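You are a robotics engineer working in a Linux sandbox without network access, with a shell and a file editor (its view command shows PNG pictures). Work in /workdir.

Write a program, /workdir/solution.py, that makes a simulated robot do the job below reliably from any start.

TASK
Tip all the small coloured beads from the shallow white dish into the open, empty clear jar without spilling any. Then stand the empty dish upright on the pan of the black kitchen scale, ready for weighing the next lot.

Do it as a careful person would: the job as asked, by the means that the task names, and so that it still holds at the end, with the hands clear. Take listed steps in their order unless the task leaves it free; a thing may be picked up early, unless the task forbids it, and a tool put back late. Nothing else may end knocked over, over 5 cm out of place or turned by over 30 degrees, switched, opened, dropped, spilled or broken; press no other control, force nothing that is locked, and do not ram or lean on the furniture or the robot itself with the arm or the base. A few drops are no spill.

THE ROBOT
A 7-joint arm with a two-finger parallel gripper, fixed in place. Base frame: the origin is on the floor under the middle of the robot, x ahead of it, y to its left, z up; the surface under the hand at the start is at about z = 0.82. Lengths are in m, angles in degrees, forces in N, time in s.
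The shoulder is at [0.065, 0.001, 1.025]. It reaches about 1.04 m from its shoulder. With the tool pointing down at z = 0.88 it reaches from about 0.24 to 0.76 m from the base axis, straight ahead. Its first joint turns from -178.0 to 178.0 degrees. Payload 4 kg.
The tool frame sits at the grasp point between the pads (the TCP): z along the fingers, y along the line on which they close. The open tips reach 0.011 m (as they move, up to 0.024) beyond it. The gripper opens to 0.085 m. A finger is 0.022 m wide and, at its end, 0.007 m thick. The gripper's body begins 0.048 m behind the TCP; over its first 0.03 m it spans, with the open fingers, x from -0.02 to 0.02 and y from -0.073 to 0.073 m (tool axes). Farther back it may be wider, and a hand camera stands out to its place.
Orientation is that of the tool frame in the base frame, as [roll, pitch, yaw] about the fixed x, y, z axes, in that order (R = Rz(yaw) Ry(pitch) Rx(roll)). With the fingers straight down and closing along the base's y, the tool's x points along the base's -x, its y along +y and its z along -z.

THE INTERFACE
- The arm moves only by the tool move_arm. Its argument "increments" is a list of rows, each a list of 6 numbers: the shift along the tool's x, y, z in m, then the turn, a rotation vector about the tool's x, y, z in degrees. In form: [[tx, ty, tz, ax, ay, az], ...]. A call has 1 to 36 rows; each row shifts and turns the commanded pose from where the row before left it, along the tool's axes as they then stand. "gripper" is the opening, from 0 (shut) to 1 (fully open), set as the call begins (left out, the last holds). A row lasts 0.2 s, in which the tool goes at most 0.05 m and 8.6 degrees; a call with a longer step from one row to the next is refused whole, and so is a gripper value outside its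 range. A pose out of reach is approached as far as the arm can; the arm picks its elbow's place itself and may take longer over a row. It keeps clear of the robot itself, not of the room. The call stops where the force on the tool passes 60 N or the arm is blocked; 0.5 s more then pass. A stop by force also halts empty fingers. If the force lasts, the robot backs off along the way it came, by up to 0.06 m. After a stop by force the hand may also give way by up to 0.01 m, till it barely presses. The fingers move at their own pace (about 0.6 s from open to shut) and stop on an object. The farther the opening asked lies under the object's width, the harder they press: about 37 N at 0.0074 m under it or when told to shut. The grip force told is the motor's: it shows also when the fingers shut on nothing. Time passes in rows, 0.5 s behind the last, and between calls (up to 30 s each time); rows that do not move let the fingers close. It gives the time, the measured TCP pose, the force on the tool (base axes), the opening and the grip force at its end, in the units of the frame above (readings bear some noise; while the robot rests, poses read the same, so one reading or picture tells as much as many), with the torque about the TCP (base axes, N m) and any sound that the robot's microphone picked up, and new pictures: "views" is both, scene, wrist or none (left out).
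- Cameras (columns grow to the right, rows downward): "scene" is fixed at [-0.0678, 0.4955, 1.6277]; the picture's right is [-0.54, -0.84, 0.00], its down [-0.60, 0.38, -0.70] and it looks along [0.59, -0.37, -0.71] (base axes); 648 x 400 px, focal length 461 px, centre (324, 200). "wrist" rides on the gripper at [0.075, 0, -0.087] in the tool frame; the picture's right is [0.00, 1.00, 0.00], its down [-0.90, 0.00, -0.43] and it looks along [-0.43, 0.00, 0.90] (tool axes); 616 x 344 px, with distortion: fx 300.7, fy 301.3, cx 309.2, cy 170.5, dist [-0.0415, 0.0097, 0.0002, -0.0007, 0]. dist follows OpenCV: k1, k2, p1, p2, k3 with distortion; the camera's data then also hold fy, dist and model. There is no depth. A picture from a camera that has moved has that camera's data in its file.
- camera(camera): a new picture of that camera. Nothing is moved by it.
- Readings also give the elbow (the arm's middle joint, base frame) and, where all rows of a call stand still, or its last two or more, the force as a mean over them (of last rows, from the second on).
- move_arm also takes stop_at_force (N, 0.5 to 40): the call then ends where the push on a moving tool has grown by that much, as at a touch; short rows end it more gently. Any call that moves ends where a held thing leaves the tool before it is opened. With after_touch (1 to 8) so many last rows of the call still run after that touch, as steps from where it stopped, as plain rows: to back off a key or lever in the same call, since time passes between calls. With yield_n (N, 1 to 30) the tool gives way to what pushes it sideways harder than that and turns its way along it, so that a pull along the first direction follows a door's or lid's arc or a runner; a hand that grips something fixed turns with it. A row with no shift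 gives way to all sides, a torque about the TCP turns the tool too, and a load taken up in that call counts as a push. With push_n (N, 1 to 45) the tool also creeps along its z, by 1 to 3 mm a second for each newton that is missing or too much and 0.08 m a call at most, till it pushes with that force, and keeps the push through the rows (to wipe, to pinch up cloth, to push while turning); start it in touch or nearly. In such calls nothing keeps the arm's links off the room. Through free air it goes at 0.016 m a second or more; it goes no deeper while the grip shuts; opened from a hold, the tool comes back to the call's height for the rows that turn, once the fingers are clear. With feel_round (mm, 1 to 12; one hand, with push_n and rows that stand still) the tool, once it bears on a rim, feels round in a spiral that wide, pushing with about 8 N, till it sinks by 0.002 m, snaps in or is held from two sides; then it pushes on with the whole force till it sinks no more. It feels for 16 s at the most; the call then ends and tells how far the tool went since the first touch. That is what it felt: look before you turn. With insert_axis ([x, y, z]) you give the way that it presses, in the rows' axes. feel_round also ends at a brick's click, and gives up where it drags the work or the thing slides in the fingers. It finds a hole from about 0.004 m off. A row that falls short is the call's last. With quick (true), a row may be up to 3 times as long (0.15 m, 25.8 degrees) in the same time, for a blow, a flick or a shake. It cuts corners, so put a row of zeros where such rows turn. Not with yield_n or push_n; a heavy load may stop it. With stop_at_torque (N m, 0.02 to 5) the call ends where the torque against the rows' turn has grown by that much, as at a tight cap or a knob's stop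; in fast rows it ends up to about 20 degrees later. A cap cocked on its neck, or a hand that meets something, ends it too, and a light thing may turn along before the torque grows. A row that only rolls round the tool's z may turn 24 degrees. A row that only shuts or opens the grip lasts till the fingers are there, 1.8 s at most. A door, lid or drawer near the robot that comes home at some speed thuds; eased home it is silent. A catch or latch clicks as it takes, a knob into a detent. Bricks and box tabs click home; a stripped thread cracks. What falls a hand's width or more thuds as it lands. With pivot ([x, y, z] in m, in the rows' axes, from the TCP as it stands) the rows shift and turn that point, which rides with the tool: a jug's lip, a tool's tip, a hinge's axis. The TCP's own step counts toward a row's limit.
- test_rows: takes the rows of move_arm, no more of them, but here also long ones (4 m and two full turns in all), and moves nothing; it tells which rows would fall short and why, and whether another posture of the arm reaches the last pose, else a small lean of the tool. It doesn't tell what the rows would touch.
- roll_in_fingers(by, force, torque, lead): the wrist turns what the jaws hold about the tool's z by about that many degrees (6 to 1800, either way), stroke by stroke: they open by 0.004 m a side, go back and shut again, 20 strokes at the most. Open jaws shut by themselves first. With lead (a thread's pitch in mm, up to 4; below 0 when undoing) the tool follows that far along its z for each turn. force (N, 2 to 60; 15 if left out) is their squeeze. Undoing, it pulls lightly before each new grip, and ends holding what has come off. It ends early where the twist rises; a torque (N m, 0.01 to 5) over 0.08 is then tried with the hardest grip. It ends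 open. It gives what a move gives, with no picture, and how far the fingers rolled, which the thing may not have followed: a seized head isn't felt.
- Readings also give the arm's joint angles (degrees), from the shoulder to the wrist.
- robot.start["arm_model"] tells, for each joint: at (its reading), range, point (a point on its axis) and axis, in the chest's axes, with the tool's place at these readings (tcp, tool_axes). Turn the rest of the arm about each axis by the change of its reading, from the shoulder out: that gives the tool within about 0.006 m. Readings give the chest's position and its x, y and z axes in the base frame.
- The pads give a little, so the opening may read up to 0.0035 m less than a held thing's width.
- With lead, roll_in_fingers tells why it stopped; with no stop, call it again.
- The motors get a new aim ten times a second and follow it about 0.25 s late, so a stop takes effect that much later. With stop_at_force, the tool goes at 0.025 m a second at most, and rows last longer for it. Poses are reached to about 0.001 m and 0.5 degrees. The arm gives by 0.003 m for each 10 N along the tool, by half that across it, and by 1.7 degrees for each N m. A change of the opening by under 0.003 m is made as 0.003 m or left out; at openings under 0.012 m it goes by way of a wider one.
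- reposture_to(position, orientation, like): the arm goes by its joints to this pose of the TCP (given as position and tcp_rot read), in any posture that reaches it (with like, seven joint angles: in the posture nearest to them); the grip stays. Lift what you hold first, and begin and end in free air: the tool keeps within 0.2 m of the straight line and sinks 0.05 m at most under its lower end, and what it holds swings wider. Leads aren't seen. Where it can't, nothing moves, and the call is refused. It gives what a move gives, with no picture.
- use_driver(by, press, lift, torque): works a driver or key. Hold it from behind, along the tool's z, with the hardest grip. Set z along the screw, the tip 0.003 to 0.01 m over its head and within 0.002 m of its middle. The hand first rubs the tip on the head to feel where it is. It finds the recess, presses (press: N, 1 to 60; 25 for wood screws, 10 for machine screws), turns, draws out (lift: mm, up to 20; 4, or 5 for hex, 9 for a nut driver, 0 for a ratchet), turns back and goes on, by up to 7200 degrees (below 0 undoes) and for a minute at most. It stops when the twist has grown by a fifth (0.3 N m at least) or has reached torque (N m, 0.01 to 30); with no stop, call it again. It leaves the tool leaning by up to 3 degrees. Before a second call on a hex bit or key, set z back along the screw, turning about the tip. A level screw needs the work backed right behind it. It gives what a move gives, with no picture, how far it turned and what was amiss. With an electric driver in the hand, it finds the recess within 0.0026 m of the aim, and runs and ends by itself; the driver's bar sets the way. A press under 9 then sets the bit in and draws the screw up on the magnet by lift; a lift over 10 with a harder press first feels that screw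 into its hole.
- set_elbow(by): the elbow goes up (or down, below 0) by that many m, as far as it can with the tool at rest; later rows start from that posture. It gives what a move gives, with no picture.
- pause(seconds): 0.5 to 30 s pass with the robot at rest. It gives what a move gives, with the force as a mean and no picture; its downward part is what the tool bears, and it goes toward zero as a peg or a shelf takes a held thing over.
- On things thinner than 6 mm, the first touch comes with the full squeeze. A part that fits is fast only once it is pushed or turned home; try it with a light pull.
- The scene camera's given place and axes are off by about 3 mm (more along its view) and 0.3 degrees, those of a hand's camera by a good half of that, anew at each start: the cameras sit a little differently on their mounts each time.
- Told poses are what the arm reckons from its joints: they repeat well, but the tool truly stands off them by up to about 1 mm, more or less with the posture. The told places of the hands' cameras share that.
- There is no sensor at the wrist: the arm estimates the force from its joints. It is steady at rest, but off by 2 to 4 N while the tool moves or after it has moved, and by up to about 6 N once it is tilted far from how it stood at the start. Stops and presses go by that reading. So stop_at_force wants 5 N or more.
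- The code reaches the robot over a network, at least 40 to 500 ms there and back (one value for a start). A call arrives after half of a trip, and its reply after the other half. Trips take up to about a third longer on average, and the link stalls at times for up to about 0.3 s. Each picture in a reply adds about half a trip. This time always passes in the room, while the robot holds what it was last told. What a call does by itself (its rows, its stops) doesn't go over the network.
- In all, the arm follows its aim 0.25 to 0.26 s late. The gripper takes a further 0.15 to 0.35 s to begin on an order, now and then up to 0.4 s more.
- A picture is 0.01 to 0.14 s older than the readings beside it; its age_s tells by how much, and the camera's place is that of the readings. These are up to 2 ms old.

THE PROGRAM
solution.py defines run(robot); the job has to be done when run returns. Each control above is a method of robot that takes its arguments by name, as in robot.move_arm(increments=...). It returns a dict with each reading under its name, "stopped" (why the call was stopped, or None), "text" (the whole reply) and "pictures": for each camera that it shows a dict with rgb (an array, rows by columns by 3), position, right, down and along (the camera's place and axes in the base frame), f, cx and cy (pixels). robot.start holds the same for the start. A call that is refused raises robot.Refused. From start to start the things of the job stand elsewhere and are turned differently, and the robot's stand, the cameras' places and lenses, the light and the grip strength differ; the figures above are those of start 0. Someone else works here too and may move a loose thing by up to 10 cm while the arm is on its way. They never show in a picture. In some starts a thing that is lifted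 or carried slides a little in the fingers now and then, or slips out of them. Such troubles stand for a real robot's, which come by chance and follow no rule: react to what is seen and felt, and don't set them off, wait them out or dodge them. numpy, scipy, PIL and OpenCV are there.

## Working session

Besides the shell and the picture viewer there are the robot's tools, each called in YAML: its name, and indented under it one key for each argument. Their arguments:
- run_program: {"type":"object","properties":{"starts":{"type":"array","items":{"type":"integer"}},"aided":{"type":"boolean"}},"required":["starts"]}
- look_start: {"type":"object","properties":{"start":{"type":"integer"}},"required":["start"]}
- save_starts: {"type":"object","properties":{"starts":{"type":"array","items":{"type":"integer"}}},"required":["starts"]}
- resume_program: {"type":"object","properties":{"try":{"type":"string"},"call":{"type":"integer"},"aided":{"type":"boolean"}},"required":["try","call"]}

Start 0 reads:
t: 0.0
position: [0.3761, 0.0073, 1.1688]
tcp_rot: [-180.0, 0.0, -179.9]
contact_force: [0.0, 0.0, 0.0]
ft_torque: [0.0, 0.0, 0.0]
opening: 0.0853
gripper_force: 0.1
joint angles: [105.9, -23.6, 72.1, 85.1, 22.9, 101.6, 149.7]
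elbow: [0.1141, -0.1539, 1.4129]
chest position: [-0.0, 0.0002, 1.0247]
chest axes: [[1.0, 0.0004, 0.0], [-0.0004, 1.0, 0.0], [0.0, 0.0, 1.0]]
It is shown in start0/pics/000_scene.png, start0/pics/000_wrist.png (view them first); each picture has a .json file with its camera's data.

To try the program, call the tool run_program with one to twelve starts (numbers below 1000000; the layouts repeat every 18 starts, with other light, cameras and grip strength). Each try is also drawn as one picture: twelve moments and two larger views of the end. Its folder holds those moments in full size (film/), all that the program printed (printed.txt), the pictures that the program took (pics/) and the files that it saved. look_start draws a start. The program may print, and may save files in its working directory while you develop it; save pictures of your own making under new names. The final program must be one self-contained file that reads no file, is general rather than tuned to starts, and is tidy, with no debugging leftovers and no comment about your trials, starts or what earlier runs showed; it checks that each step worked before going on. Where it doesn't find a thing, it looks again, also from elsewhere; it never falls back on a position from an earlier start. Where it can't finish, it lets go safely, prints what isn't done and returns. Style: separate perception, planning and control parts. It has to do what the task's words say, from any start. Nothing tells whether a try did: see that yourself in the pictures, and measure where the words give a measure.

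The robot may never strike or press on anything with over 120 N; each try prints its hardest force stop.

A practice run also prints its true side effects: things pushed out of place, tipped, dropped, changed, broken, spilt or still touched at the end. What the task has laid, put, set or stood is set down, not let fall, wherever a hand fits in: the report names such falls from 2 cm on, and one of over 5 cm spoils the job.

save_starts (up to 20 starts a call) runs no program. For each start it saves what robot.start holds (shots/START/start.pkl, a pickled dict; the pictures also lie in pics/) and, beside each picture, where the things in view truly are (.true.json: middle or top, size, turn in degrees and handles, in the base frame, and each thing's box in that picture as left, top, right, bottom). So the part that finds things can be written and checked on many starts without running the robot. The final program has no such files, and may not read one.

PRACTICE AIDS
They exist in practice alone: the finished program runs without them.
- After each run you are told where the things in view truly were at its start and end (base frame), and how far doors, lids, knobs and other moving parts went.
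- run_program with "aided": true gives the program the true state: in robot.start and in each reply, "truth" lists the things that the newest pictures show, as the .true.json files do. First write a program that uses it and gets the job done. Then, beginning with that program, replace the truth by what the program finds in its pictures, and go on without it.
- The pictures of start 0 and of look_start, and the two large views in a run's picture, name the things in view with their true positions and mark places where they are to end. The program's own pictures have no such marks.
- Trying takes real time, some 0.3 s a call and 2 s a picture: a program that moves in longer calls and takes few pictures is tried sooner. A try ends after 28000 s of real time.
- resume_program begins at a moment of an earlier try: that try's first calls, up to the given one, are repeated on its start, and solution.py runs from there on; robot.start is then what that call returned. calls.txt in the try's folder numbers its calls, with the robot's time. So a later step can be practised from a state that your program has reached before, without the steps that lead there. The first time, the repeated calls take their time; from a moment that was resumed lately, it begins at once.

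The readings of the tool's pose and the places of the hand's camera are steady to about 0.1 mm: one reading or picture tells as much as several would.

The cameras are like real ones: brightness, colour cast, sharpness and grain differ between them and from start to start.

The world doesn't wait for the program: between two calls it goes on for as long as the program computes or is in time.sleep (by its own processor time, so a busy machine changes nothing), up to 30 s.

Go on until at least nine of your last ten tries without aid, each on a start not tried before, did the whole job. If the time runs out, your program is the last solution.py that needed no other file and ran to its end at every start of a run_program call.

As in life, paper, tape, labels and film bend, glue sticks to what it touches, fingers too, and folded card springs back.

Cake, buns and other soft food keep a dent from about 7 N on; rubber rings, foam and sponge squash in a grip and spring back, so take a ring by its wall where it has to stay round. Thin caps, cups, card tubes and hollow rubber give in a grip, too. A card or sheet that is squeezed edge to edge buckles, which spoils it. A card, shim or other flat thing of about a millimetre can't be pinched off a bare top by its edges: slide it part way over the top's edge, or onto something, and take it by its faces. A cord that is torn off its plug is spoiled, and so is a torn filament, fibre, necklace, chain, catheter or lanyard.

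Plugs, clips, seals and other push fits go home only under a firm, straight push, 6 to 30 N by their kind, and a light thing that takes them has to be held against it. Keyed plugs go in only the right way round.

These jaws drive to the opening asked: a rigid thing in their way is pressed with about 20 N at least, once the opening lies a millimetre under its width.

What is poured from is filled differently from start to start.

```bash
cd /workdir; ls -laR . | head -50; cat start0/pics/*.json; nproc; python3 -V
```

```text
.:
total 16
drwxr-xr-x  4 agent agent 4096 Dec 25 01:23 .
drwxr-xr-x 22 root  root  4096 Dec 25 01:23 ..
drwxr-xr-x  2 agent agent 4096 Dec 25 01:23 pics
drwxr-xr-x  3 agent agent 4096 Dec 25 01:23 start0

./pics:
total 8
drwxr-xr-x 2 agent agent 4096 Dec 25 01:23 .
drwxr-xr-x 4 agent agent 4096 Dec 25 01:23 ..

./start0:
total 12
drwxr-xr-x 3 agent agent 4096 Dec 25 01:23 .
drwxr-xr-x 4 agent agent 4096 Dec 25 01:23 ..
drwxr-xr-x 2 agent agent 4096 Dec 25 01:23 pics

./start0/pics:
total 548
drwxr-xr-x 2 agent agent   4096 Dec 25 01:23 .
drwxr-xr-x 3 agent agent   4096 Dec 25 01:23 ..
-rw-r--r-- 1 agent agent    199 Jan  1  1970 000_scene.json
-rw-r--r-- 1 agent agent 291916 Jan  1  1970 000_scene.png
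-rw-r--r-- 1 agent agent    274 Jan  1  1970 000_wrist.json
-rw-r--r-- 1 agent agent 247542 Jan  1  1970 000_wrist.png
{"position": [-0.0678, 0.4955, 1.6277], "right": [-0.5351, -0.8448, 0.0], "down": [-0.6037, 0.3824, -0.6995], "along": [0.5909, -0.3743, -0.7146], "f": 460.9, "cx": 324.0, "cy": 200.0, "age_s": 0.05}{"position": [0.3012, 0.0067, 1.2561], "right": [-0.0011, 1.0, 0.0002], "down": [0.9028, 0.0009, 0.4302], "along": [0.4302, 0.0007, -0.9028], "f": 300.7, "cx": 309.2, "cy": 170.5, "fy": 301.3, "dist": [-0.0415, 0.0097, 0.0002, -0.0007, 0], "model": "radial", "age_s": 0.038}2
Python 3.13.15
```

View /workdir/start0/pics/000_scene.png

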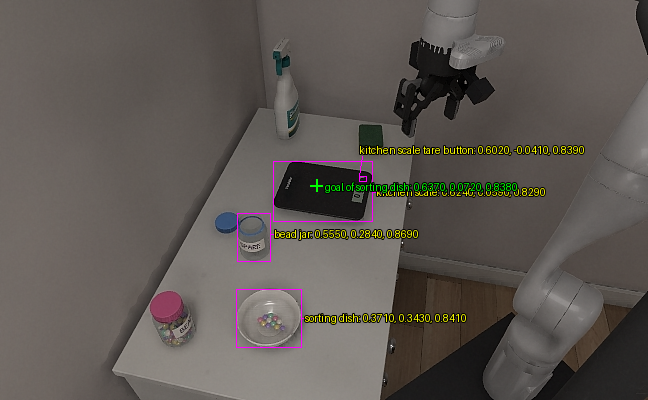

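View /workdir/start0/pics/000_wrist.png

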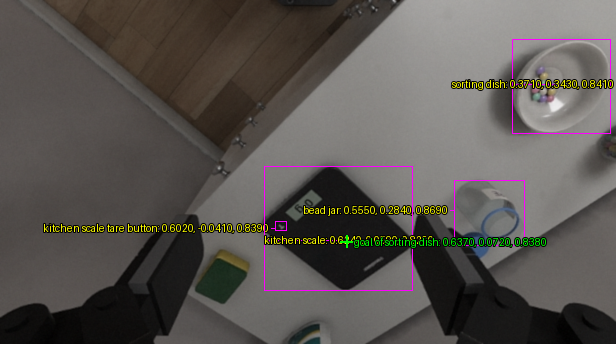

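save_starts:
  starts: [0,1,2,3,4,5,6,7,8,9,10,11,12,13,14,15,16,17]

```text
shots/0: start.pkl, pics/000_scene.true.json, pics/000_wrist.true.json
shots/1: start.pkl, pics/000_scene.true.json, pics/000_wrist.true.json
shots/2: start.pkl, pics/000_scene.true.json, pics/000_wrist.true.json
shots/3: start.pkl, pics/000_scene.true.json, pics/000_wrist.true.json
shots/4: start.pkl, pics/000_scene.true.json, pics/000_wrist.true.json
shots/5: start.pkl, pics/000_scene.true.json, pics/000_wrist.true.json
shots/6: start.pkl, pics/000_scene.true.json, pics/000_wrist.true.json
shots/7: start.pkl, pics/000_scene.true.json, pics/000_wrist.true.json
shots/8: start.pkl, pics/000_scene.true.json, pics/000_wrist.true.json
shots/9: start.pkl, pics/000_scene.true.json, pics/000_wrist.true.json
shots/10: start.pkl, pics/000_scene.true.json, pics/000_wrist.true.json
shots/11: start.pkl, pics/000_scene.true.json, pics/000_wrist.true.json
shots/12: start.pkl, pics/000_scene.true.json, pics/000_wrist.true.json
shots/13: start.pkl, pics/000_scene.true.json, pics/000_wrist.true.json
shots/14: start.pkl, pics/000_scene.true.json, pics/000_wrist.true.json
shots/15: start.pkl, pics/000_scene.true.json, pics/000_wrist.true.json
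shots/16: start.pkl, pics/000_scene.true.json, pics/000_wrist.true.json
shots/17: start.pkl, pics/000_scene.true.json, pics/000_wrist.true.json
```

```bash
cd /workdir; ls -R shots/0; cat shots/0/pics/*.true.json; python3 -c "
import pickle
d=pickle.load(open('shots/0/start.pkl','rb'))
for k,v in d.items():
    if k=='pictures':
        for c,p in v.items():
            print(c,{a:(b if a!='rgb' else b.shape) for a,b in p.items()})
    else: print(k,v)
"; pip list 2>/dev/null
```

```text
shots/0:
pics
start.pkl

shots/0/pics:
000_scene.json
000_scene.png
000_scene.true.json
000_wrist.json
000_wrist.png
000_wrist.true.json
{"time_s": 0.0, "things": [{"name": "sorting dish", "centre": [0.371, 0.343, 0.841], "size": [0.12, 0.117, 0.041], "yaw": 115.0, "tilt": 0, "foot_top_z": [0.82, 0.861], "box": [236, 289, 301, 347]}, {"name": "bead jar", "centre": [0.555, 0.284, 0.869], "size": [0.064, 0.064, 0.098], "yaw": -128.0, "tilt": 0, "foot_top_z": [0.82, 0.918], "box": [237, 213, 270, 261]}, {"name": "kitchen scale pan", "top": [0.637, 0.072, 0.838], "size": [0.146, 0.14], "yaw": -45.0}, {"name": "kitchen scale tare button", "centre": [0.602, -0.041, 0.839], "handles": [[0.602, -0.041, 0.841]], "moves": "slides", "axis": [0.0, 0.0, -1.0], "now": -0.0, "shut_open": [0.0, 0.002], "box": [359, 176, 366, 181]}, {"name": "kitchen scale", "centre": [0.624, 0.059, 0.829], "size": [0.17, 0.22, 0.018], "yaw": -45.0, "tilt": 0, "foot_top_z": [0.82, 0.838], "box": [273, 161, 372, 221]}]}{"time_s": 0.0, "things": [{"name": "sorting dish", "centre": [0.371, 0.343, 0.841], "size": [0.12, 0.117, 0.041], "yaw": 115.0, "tilt": 0, "foot_top_z": [0.82, 0.861], "box": [512, 39, 610, 133]}, {"name": "bead jar", "centre": [0.555, 0.284, 0.869], "size": [0.064, 0.064, 0.098], "yaw": -128.0, "tilt":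 0, "foot_top_z": [0.82, 0.918], "box": [454, 180, 524, 245]}, {"name": "kitchen scale pan", "top": [0.637, 0.072, 0.838], "size": [0.146, 0.14], "yaw": -45.0}, {"name": "kitchen scale tare button", "centre": [0.602, -0.041, 0.839], "handles": [[0.602, -0.041, 0.841]], "moves": "slides", "axis": [0.0, 0.0, -1.0], "now": -0.0, "shut_open": [0.0, 0.002], "box": [275, 221, 286, 230]}, {"name": "kitchen scale", "centre": [0.624, 0.059, 0.829], "size": [0.17, 0.22, 0.018], "yaw": -45.0, "tilt": 0, "foot_top_z": [0.82, 0.838], "box": [264, 166, 412, 290]}]}stopped None
text t: 0.0
position: [0.3761, 0.0073, 1.1688]
tcp_rot: [-180.0, 0.0, -179.9]
contact_force: [0.0, 0.0, 0.0]
ft_torque: [0.0, 0.0, 0.0]
opening: 0.0853
gripper_force: 0.1
joint angles: [105.9, -23.6, 72.1, 85.1, 22.9, 101.6, 149.7]
elbow: [0.1141, -0.1539, 1.4129]
chest position: [-0.0, 0.0002, 1.0247]
chest axes: [[1.0, 0.0004, 0.0], [-0.0004, 1.0, 0.0], [0.0, 0.0, 1.0]]
t 0.0
position [0.3761, 0.0073, 1.1688]
tcp_rot [-180.0, 0.0, -179.9]
contact_force [0.0, 0.0, 0.0]
ft_torque [0.0, 0.0, 0.0]
opening 0.0853
gripper_force 0.1
joint angles [105.9, -23.6, 72.1, 85.1, 22.9, 101.6, 149.7]
elbow [0.1141, -0.1539, 1.4129]
chest position [-0.0, 0.0002, 1.0247]
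chest axes [[1.0, 0.0004, 0.0], [-0.0004, 1.0, 0.0], [0.0, 0.0, 1.0]]
scene {'position': array([-0.0678,  0.4955,  1.6277]), 'right': array([-0.5351, -0.8448,  0.    ]), 'down': array([-0.6037,  0.3824, -0.6995]), 'along': array([ 0.5909, -0.3743, -0.7146]), 'f': 460.9, 'cx': 324.0, 'cy': 200.0, 'age_s': 0.05, 'rgb': (400, 648, 3)}
wrist {'position': array([0.3012, 0.0067, 1.2561]), 'right': array([-1.1e-03,  1.0e+00,  2.0e-04]), 'down': array([9.028e-01, 9.000e-04, 4.302e-01]), 'along': array([ 4.302e-01,  7.000e-04, -9.028e-01]), 'f': 300.7, 'cx': 309.2, 'cy': 170.5, 'fy': 301.3, 'dist': array([-0.0415,  0.0097,  0.0002, -0.0007,  0.    ]), 'model': 'radial', 'age_s': 0.038, 'rgb': (344, 616, 3)}
arm_model {'at': [105.92, -23.64, 72.13, 85.06, 22.91, 101.59, 149.66], 'range': [[-175.0, 175.0], [-126.0, 126.0], [-175.0, 175.0], [2.0, 145.0], [-175.0, 175.0], [-117.0, 117.0], [-175.0, 175.0]], 'point': [[0.06, 0.0, -0.1284], [0.0652, 0.0015, 0.0], [0.0944, -0.0779, 0.1927], [0.1142, -0.1542, 0.3879], [0.2868, -0.046, 0.4323], [0.3762, 0.0068, 0.4536], [0.3761, 0.007, 0.2862]], 'axis': [[0.0, 0.0, 1.0], [-0.9616, -0.2743, 0.0], [-0.11, 0.3855, -0.9161], [-0.5342, 0.7543, 0.3816], [-0.8445, -0.4962, -0.2014], [-0.5066, 0.8622, 0.0002], [-0.0003, -0.0004, 1.0]], 'slides': [False, False, False, False, False, False, False], 'tcp': [0.3762, 0.007, 0.1441], 'tool_axes': [[-1.0, -0.0017, -0.0003], [-0.0017, 1.0, 0.0004], [0.0003, 0.0004, -1.0]]}
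```

```bash
cd /workdir; cat > dump.py <<'E'
import pickle,json,sys
import numpy as np, cv2
ims=[];ws=[]
for s in range(18):
    d=pickle.load(open(f'shots/{s}/start.pkl','rb'))
    t=json.load(open(f'shots/{s}/pics/000_scene.true.json'))['things']
    print(s,d['position'],d['tcp_rot'],d['joint angles'],np.round(d['pictures']['scene']['position'],3),d['pictures']['scene']['f'],d['pictures']['scene']['rgb'].shape, d['pictures']['wrist']['rgb'].shape)
    for x in t:
        if 'tare' in x['name']: continue
        print('    ',x['name'],x.get('centre',x.get('top')),x['size'],x['yaw'],x.get('foot_top_z'))
    a=d['pictures']['scene']['rgb'][:,:,::-1].copy();cv2.putText(a,str(s),(10,30),0,1,(0,255,255),2);ims.append(a)
    a=d['pictures']['wrist']['rgb'][:,:,::-1].copy();cv2.putText(a,str(s),(10,30),0,1,(0,255,255),2);ws.append(a)
for k in range(2):
    cv2.imwrite(f'm_scene{k}.png',np.vstack([np.hstack(ims[k*9+i*3:k*9+i*3+3]) for i in range(3)]))
    cv2.imwrite(f'm_wrist{k}.png',np.vstack([np.hstack(ws[k*9+i*3:k*9+i*3+3]) for i in range(3)]))
E
python3 dump.py
```

```text
0 [0.3761, 0.0073, 1.1688] [-180.0, 0.0, -179.9] [105.9, -23.6, 72.1, 85.1, 22.9, 101.6, 149.7] [-0.068  0.496  1.628] 460.9 (400, 648, 3) (344, 616, 3)
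     sorting dish [0.371, 0.343, 0.841] [0.12, 0.117, 0.041] 115.0 [0.82, 0.861]
     bead jar [0.555, 0.284, 0.869] [0.064, 0.064, 0.098] -128.0 [0.82, 0.918]
     kitchen scale pan [0.637, 0.072, 0.838] [0.146, 0.14] -45.0 None
     kitchen scale [0.624, 0.059, 0.829] [0.17, 0.22, 0.018] -45.0 [0.82, 0.838]
1 [0.3789, 0.2602, 1.1691] [180.0, 0.0, -179.9] [38.6, 13.8, -0.5, 67.9, 0.1, 98.2, 141.0] [0.079 0.822 1.593] 479.8 (400, 648, 3) (344, 616, 3)
     sorting dish [0.364, 0.475, 0.841] [0.12, 0.117, 0.041] 39.0 [0.82, 0.861]
     bead jar [0.35, 0.267, 0.869] [0.064, 0.064, 0.098] 179.0 [0.82, 0.918]
     kitchen scale pan [0.642, 0.147, 0.838] [0.146, 0.14] -45.0 None
     jar lid [0.459, 0.573, 0.914] [0.054, 0.054, 0.015] -45.0 [0.906, 0.921]
     jar lid [0.622, 0.34, 0.827] [0.054, 0.054, 0.015] -45.0 [0.82, 0.835]
     kitchen scale [0.629, 0.135, 0.829] [0.17, 0.22, 0.018] -45.0 [0.82, 0.838]
     bead jar [0.459, 0.573, 0.869] [0.064, 0.064, 0.098] -45.0 [0.82, 0.918]
2 [0.3475, 0.3006, 1.1688] [180.0, 0.0, -179.9] [48.8, 14.4, 3.9, 67.2, -0.9, 98.4, 134.9] [-0.272  0.376  1.519] 458.5 (400, 648, 3) (344, 616, 3)
     sorting dish [0.286, 0.371, 0.841] [0.12, 0.117, 0.041] -36.0 [0.82, 0.861]
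     bead jar [0.433, 0.4, 0.869] [0.064, 0.064, 0.098] -19.0 [0.82, 0.918]
     kitchen scale pan [0.554, 0.06, 0.838] [0.146, 0.14] -45.0 None
     jar lid [0.372, 0.485, 0.914] [0.054, 0.054, 0.015] -45.0 [0.906, 0.921]
     bead jar [0.372, 0.485, 0.869] [0.064, 0.064, 0.098] -45.0 [0.82, 0.918]
3 [0.1708, 0.335, 1.197] [180.0, 0.0, 180.0] [71.9, 6.1, 0.5, 72.2, -0.1, 101.6, 108.6] [0.043 0.86  1.495] 549.5 (400, 648, 3) (344, 616, 3)
     sorting dish [0.318, 0.255, 0.841] [0.12, 0.117, 0.041] 144.0 [0.82, 0.861]
     bead jar [0.428, 0.339, 0.869] [0.064, 0.064, 0.098] -35.0 [0.82, 0.918]
     kitchen scale pan [0.645, 0.15, 0.838] [0.146, 0.14] -45.0 None
4 [0.373, -0.051, 1.1689] [180.0, 0.1, -179.9] [-127.3, -31.6, -66.8, 82.0, -30.6, 108.7, -126.7] [-0.195  0.619  1.562] 414.1 (400, 648, 3) (344, 616, 3)
     sorting dish [0.264, 0.431, 0.841] [0.12, 0.117, 0.041] -76.0 [0.82, 0.861]
     bead jar [0.602, 0.514, 0.869] [0.064, 0.064, 0.098] -57.0 [0.82, 0.918]
     kitchen scale pan [0.649, 0.225, 0.838] [0.146, 0.14] -45.0 None
5 [0.3687, 0.0764, 1.1693] [-180.0, 0.0, 180.0] [-53.9, 22.0, -98.5, 81.7, 22.2, 100.8, 139.1] [0.141 0.759 1.713] 549.5 (400, 648, 3) (344, 616, 3)
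     sorting dish [0.278, 0.359, 0.841] [0.12, 0.117, 0.041] 112.0 [0.82, 0.861]
     bead jar [0.423, 0.224, 0.869] [0.064, 0.064, 0.098] -130.0 [0.82, 0.918]
     kitchen scale pan [0.643, 0.219, 0.838] [0.146, 0.14] -45.0 None
     kitchen scale [0.631, 0.207, 0.829] [0.17, 0.22, 0.018] -45.0 [0.82, 0.838]
6 [0.1923, 0.3232, 1.1975] [180.0, -0.1, 180.0] [69.5, 5.6, 2.3, 72.8, -0.3, 101.6, 112.8] [-0.087  0.887  1.912] 549.5 (400, 648, 3) (344, 616, 3)
     sorting dish [0.346, 0.293, 0.841] [0.12, 0.117, 0.041] 61.0 [0.82, 0.861]
     bead jar [0.523, 0.426, 0.869] [0.064, 0.064, 0.098] 35.0 [0.82, 0.918]
     kitchen scale pan [0.663, 0.168, 0.838] [0.146, 0.14] -45.0 None
7 [0.2319, 0.2961, 1.1691] [179.9, -0.1, -179.9] [64.4, 3.9, 5.4, 79.9, -0.5, 96.2, 121.0] [ 0.788 -0.056  1.786] 430.5 (400, 648, 3) (344, 616, 3)
     sorting dish [0.251, 0.436, 0.841] [0.12, 0.117, 0.041] -92.0 [0.82, 0.861]
     bead jar [0.435, 0.34, 0.869] [0.064, 0.064, 0.098] 81.0 [0.82, 0.918]
     kitchen scale pan [0.597, 0.107, 0.838] [0.146, 0.14] -45.0 None
     jar lid [0.415, 0.533, 0.914] [0.054, 0.054, 0.015] -45.0 [0.906, 0.921]
     bead jar [0.415, 0.533, 0.869] [0.064, 0.064, 0.098] -45.0 [0.82, 0.918]
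8 [0.2054, 0.3158, 1.1689] [180.0, 0.2, -179.9] [66.5, 4.7, 1.5, 79.0, 0.0, 96.2, 115.1] [-0.466  0.778  1.669] 549.5 (400, 648, 3) (344, 616, 3)
     sorting dish [0.323, 0.452, 0.841] [0.12, 0.117, 0.041] -13.0 [0.82, 0.861]
     bead jar [0.553, 0.434, 0.869] [0.064, 0.064, 0.098] -103.0 [0.82, 0.918]
     kitchen scale pan [0.67, 0.175, 0.838] [0.146, 0.14] -45.0 None
9 [0.3675, 0.0791, 1.1967] [-179.9, -0.3, 179.8] [121.2, -22.2, 74.3, 79.0, 22.1, 106.3, 138.1] [-0.473  0.65   1.648] 549.5 (400, 648, 3) (344, 616, 3)
     sorting dish [0.365, 0.371, 0.841] [0.12, 0.117, 0.041] -8.0 [0.82, 0.861]
     bead jar [0.598, 0.301, 0.869] [0.064, 0.064, 0.098] -45.0 [0.82, 0.918]
     kitchen scale pan [0.53, 0.175, 0.838] [0.146, 0.14] -45.0 None
     kitchen scale [0.517, 0.162, 0.829] [0.17, 0.22, 0.018] -45.0 [0.82, 0.838]
10 [0.3747, 0.0292, 1.1694] [-179.9, 0.0, 179.9] [-61.2, 25.0, -102.0, 81.9, 25.1, 102.4, 143.6] [-0.012  0.689  1.598] 549.5 (400, 648, 3) (344, 616, 3)
     sorting dish [0.253, 0.315, 0.841] [0.12, 0.117, 0.041] -31.0 [0.82, 0.861]
     bead jar [0.408, 0.361, 0.869] [0.064, 0.064, 0.098] -43.0 [0.82, 0.918]
     kitchen scale pan [0.518, 0.116, 0.838] [0.146, 0.14] -45.0 None
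     kitchen scale [0.505, 0.103, 0.829] [0.17, 0.22, 0.018] -45.0 [0.82, 0.838]
11 [0.2246, -0.3013, 1.1925] [179.9, 0.0, 179.9] [-40.5, 4.4, 23.8, 75.3, -1.8, 100.8, -116.2] [ 0.617 -0.613  1.733] 419.3 (400, 648, 3) (344, 616, 3)
     sorting dish [0.467, 0.015, 0.841] [0.12, 0.117, 0.041] -9.0 [0.82, 0.861]
     bead jar [0.621, -0.061, 0.869] [0.064, 0.064, 0.098] -179.0 [0.82, 0.918]
     kitchen scale pan [0.448, -0.365, 0.838] [0.146, 0.14] -90.0 None
     kitchen scale [0.43, -0.365, 0.829] [0.17, 0.22, 0.018] -90.0 [0.82, 0.838]
12 [0.3733, 0.0511, 1.21] [-179.9, 0.1, 180.0] [118.6, -24.0, 72.3, 76.4, 24.4, 109.5, 140.7] [-0.324  0.65   1.487] 443.2 (400, 648, 3) (344, 616, 3)
     sorting dish [0.199, 0.412, 0.841] [0.12, 0.117, 0.041] -106.0 [0.82, 0.861]
     bead jar [0.31, 0.253, 0.869] [0.064, 0.064, 0.098] -91.0 [0.82, 0.918]
     kitchen scale pan [0.521, 0.097, 0.838] [0.146, 0.14] -45.0 None
     kitchen scale [0.508, 0.084, 0.829] [0.17, 0.22, 0.018] -45.0 [0.82, 0.838]
13 [0.4337, 0.1527, 1.1691] [-180.0, 0.0, -179.9] [-1.4, 15.4, -33.7, 68.6, 8.6, 98.4, 150.0] [0.098 0.722 1.654] 535.9 (400, 648, 3) (344, 616, 3)
     sorting dish [0.271, 0.346, 0.841] [0.12, 0.117, 0.041] 69.0 [0.82, 0.861]
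     bead jar [0.31, 0.195, 0.869] [0.064, 0.064, 0.098] 124.0 [0.82, 0.918]
     kitchen scale pan [0.566, 0.072, 0.838] [0.146, 0.14] -45.0 None
     kitchen scale [0.554, 0.059, 0.829] [0.17, 0.22, 0.018] -45.0 [0.82, 0.838]
     jar lid [0.384, 0.497, 0.914] [0.054, 0.054, 0.015] -45.0 [0.906, 0.921]
14 [0.3652, 0.0897, 1.1688] [180.0, 0.0, -179.8] [-52.9, 18.5, -94.5, 81.8, 18.7, 99.2, 141.5] [0.034 0.65  1.537] 549.5 (400, 648, 3) (344, 616, 3)
     sorting dish [0.546, 0.429, 0.841] [0.12, 0.117, 0.041] 124.0 [0.82, 0.861]
     bead jar [0.45, 0.362, 0.869] [0.064, 0.064, 0.098] -42.0 [0.82, 0.918]
     kitchen scale pan [0.642, 0.133, 0.838] [0.146, 0.14] -45.0 None
     kitchen scale [0.629, 0.12, 0.829] [0.17, 0.22, 0.018] -45.0 [0.82, 0.838]
15 [0.1266, 0.3547, 1.1903] [179.9, 0.0, -179.9] [80.0, 7.0, 1.1, 72.5, -0.1, 100.4, 101.1] [ 0.369 -0.371  1.739] 549.5 (400, 648, 3) (344, 616, 3)
     sorting dish [0.269, 0.43, 0.841] [0.12, 0.117, 0.041] -105.0 [0.82, 0.861]
     bead jar [0.485, 0.197, 0.869] [0.064, 0.064, 0.098] -127.0 [0.82, 0.918]
     kitchen scale pan [0.584, 0.049, 0.838] [0.146, 0.14] -45.0 None
     jar lid [0.402, 0.475, 0.914] [0.054, 0.054, 0.015] -45.0 [0.906, 0.921]
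     bead jar [0.402, 0.475, 0.869] [0.064, 0.064, 0.098] -45.0 [0.82, 0.918]
16 [0.3508, 0.3572, 1.1692] [179.9, 0.1, 180.0] [51.9, 21.1, 2.2, 57.6, -0.8, 101.2, 129.9] [ 0.626 -0.273  1.762] 549.5 (400, 648, 3) (344, 616, 3)
     sorting dish [0.405, 0.496, 0.841] [0.12, 0.117, 0.041] -4.0 [0.82, 0.861]
     bead jar [0.41, 0.231, 0.869] [0.064, 0.064, 0.098] -118.0 [0.82, 0.918]
     kitchen scale pan [0.677, 0.182, 0.838] [0.146, 0.14] -45.0 None
     jar lid [0.495, 0.608, 0.914] [0.054, 0.054, 0.015] -45.0 [0.906, 0.921]
     bead jar [0.495, 0.608, 0.869] [0.064, 0.064, 0.098] -45.0 [0.82, 0.918]
17 [0.3635, -0.0969, 1.209] [180.0, 0.0, -179.9] [-1.3, 1.3, 17.4, 75.3, -0.4, 103.4, -161.3] [-0.055  0.646  1.582] 470.9 (400, 648, 3) (344, 616, 3)
     sorting dish [0.37, 0.409, 0.841] [0.12, 0.117, 0.041] -46.0 [0.82, 0.861]
     bead jar [0.542, 0.338, 0.869] [0.064, 0.064, 0.098] -38.0 [0.82, 0.918]
     kitchen scale pan [0.607, 0.113, 0.838] [0.146, 0.14] -45.0 None
```

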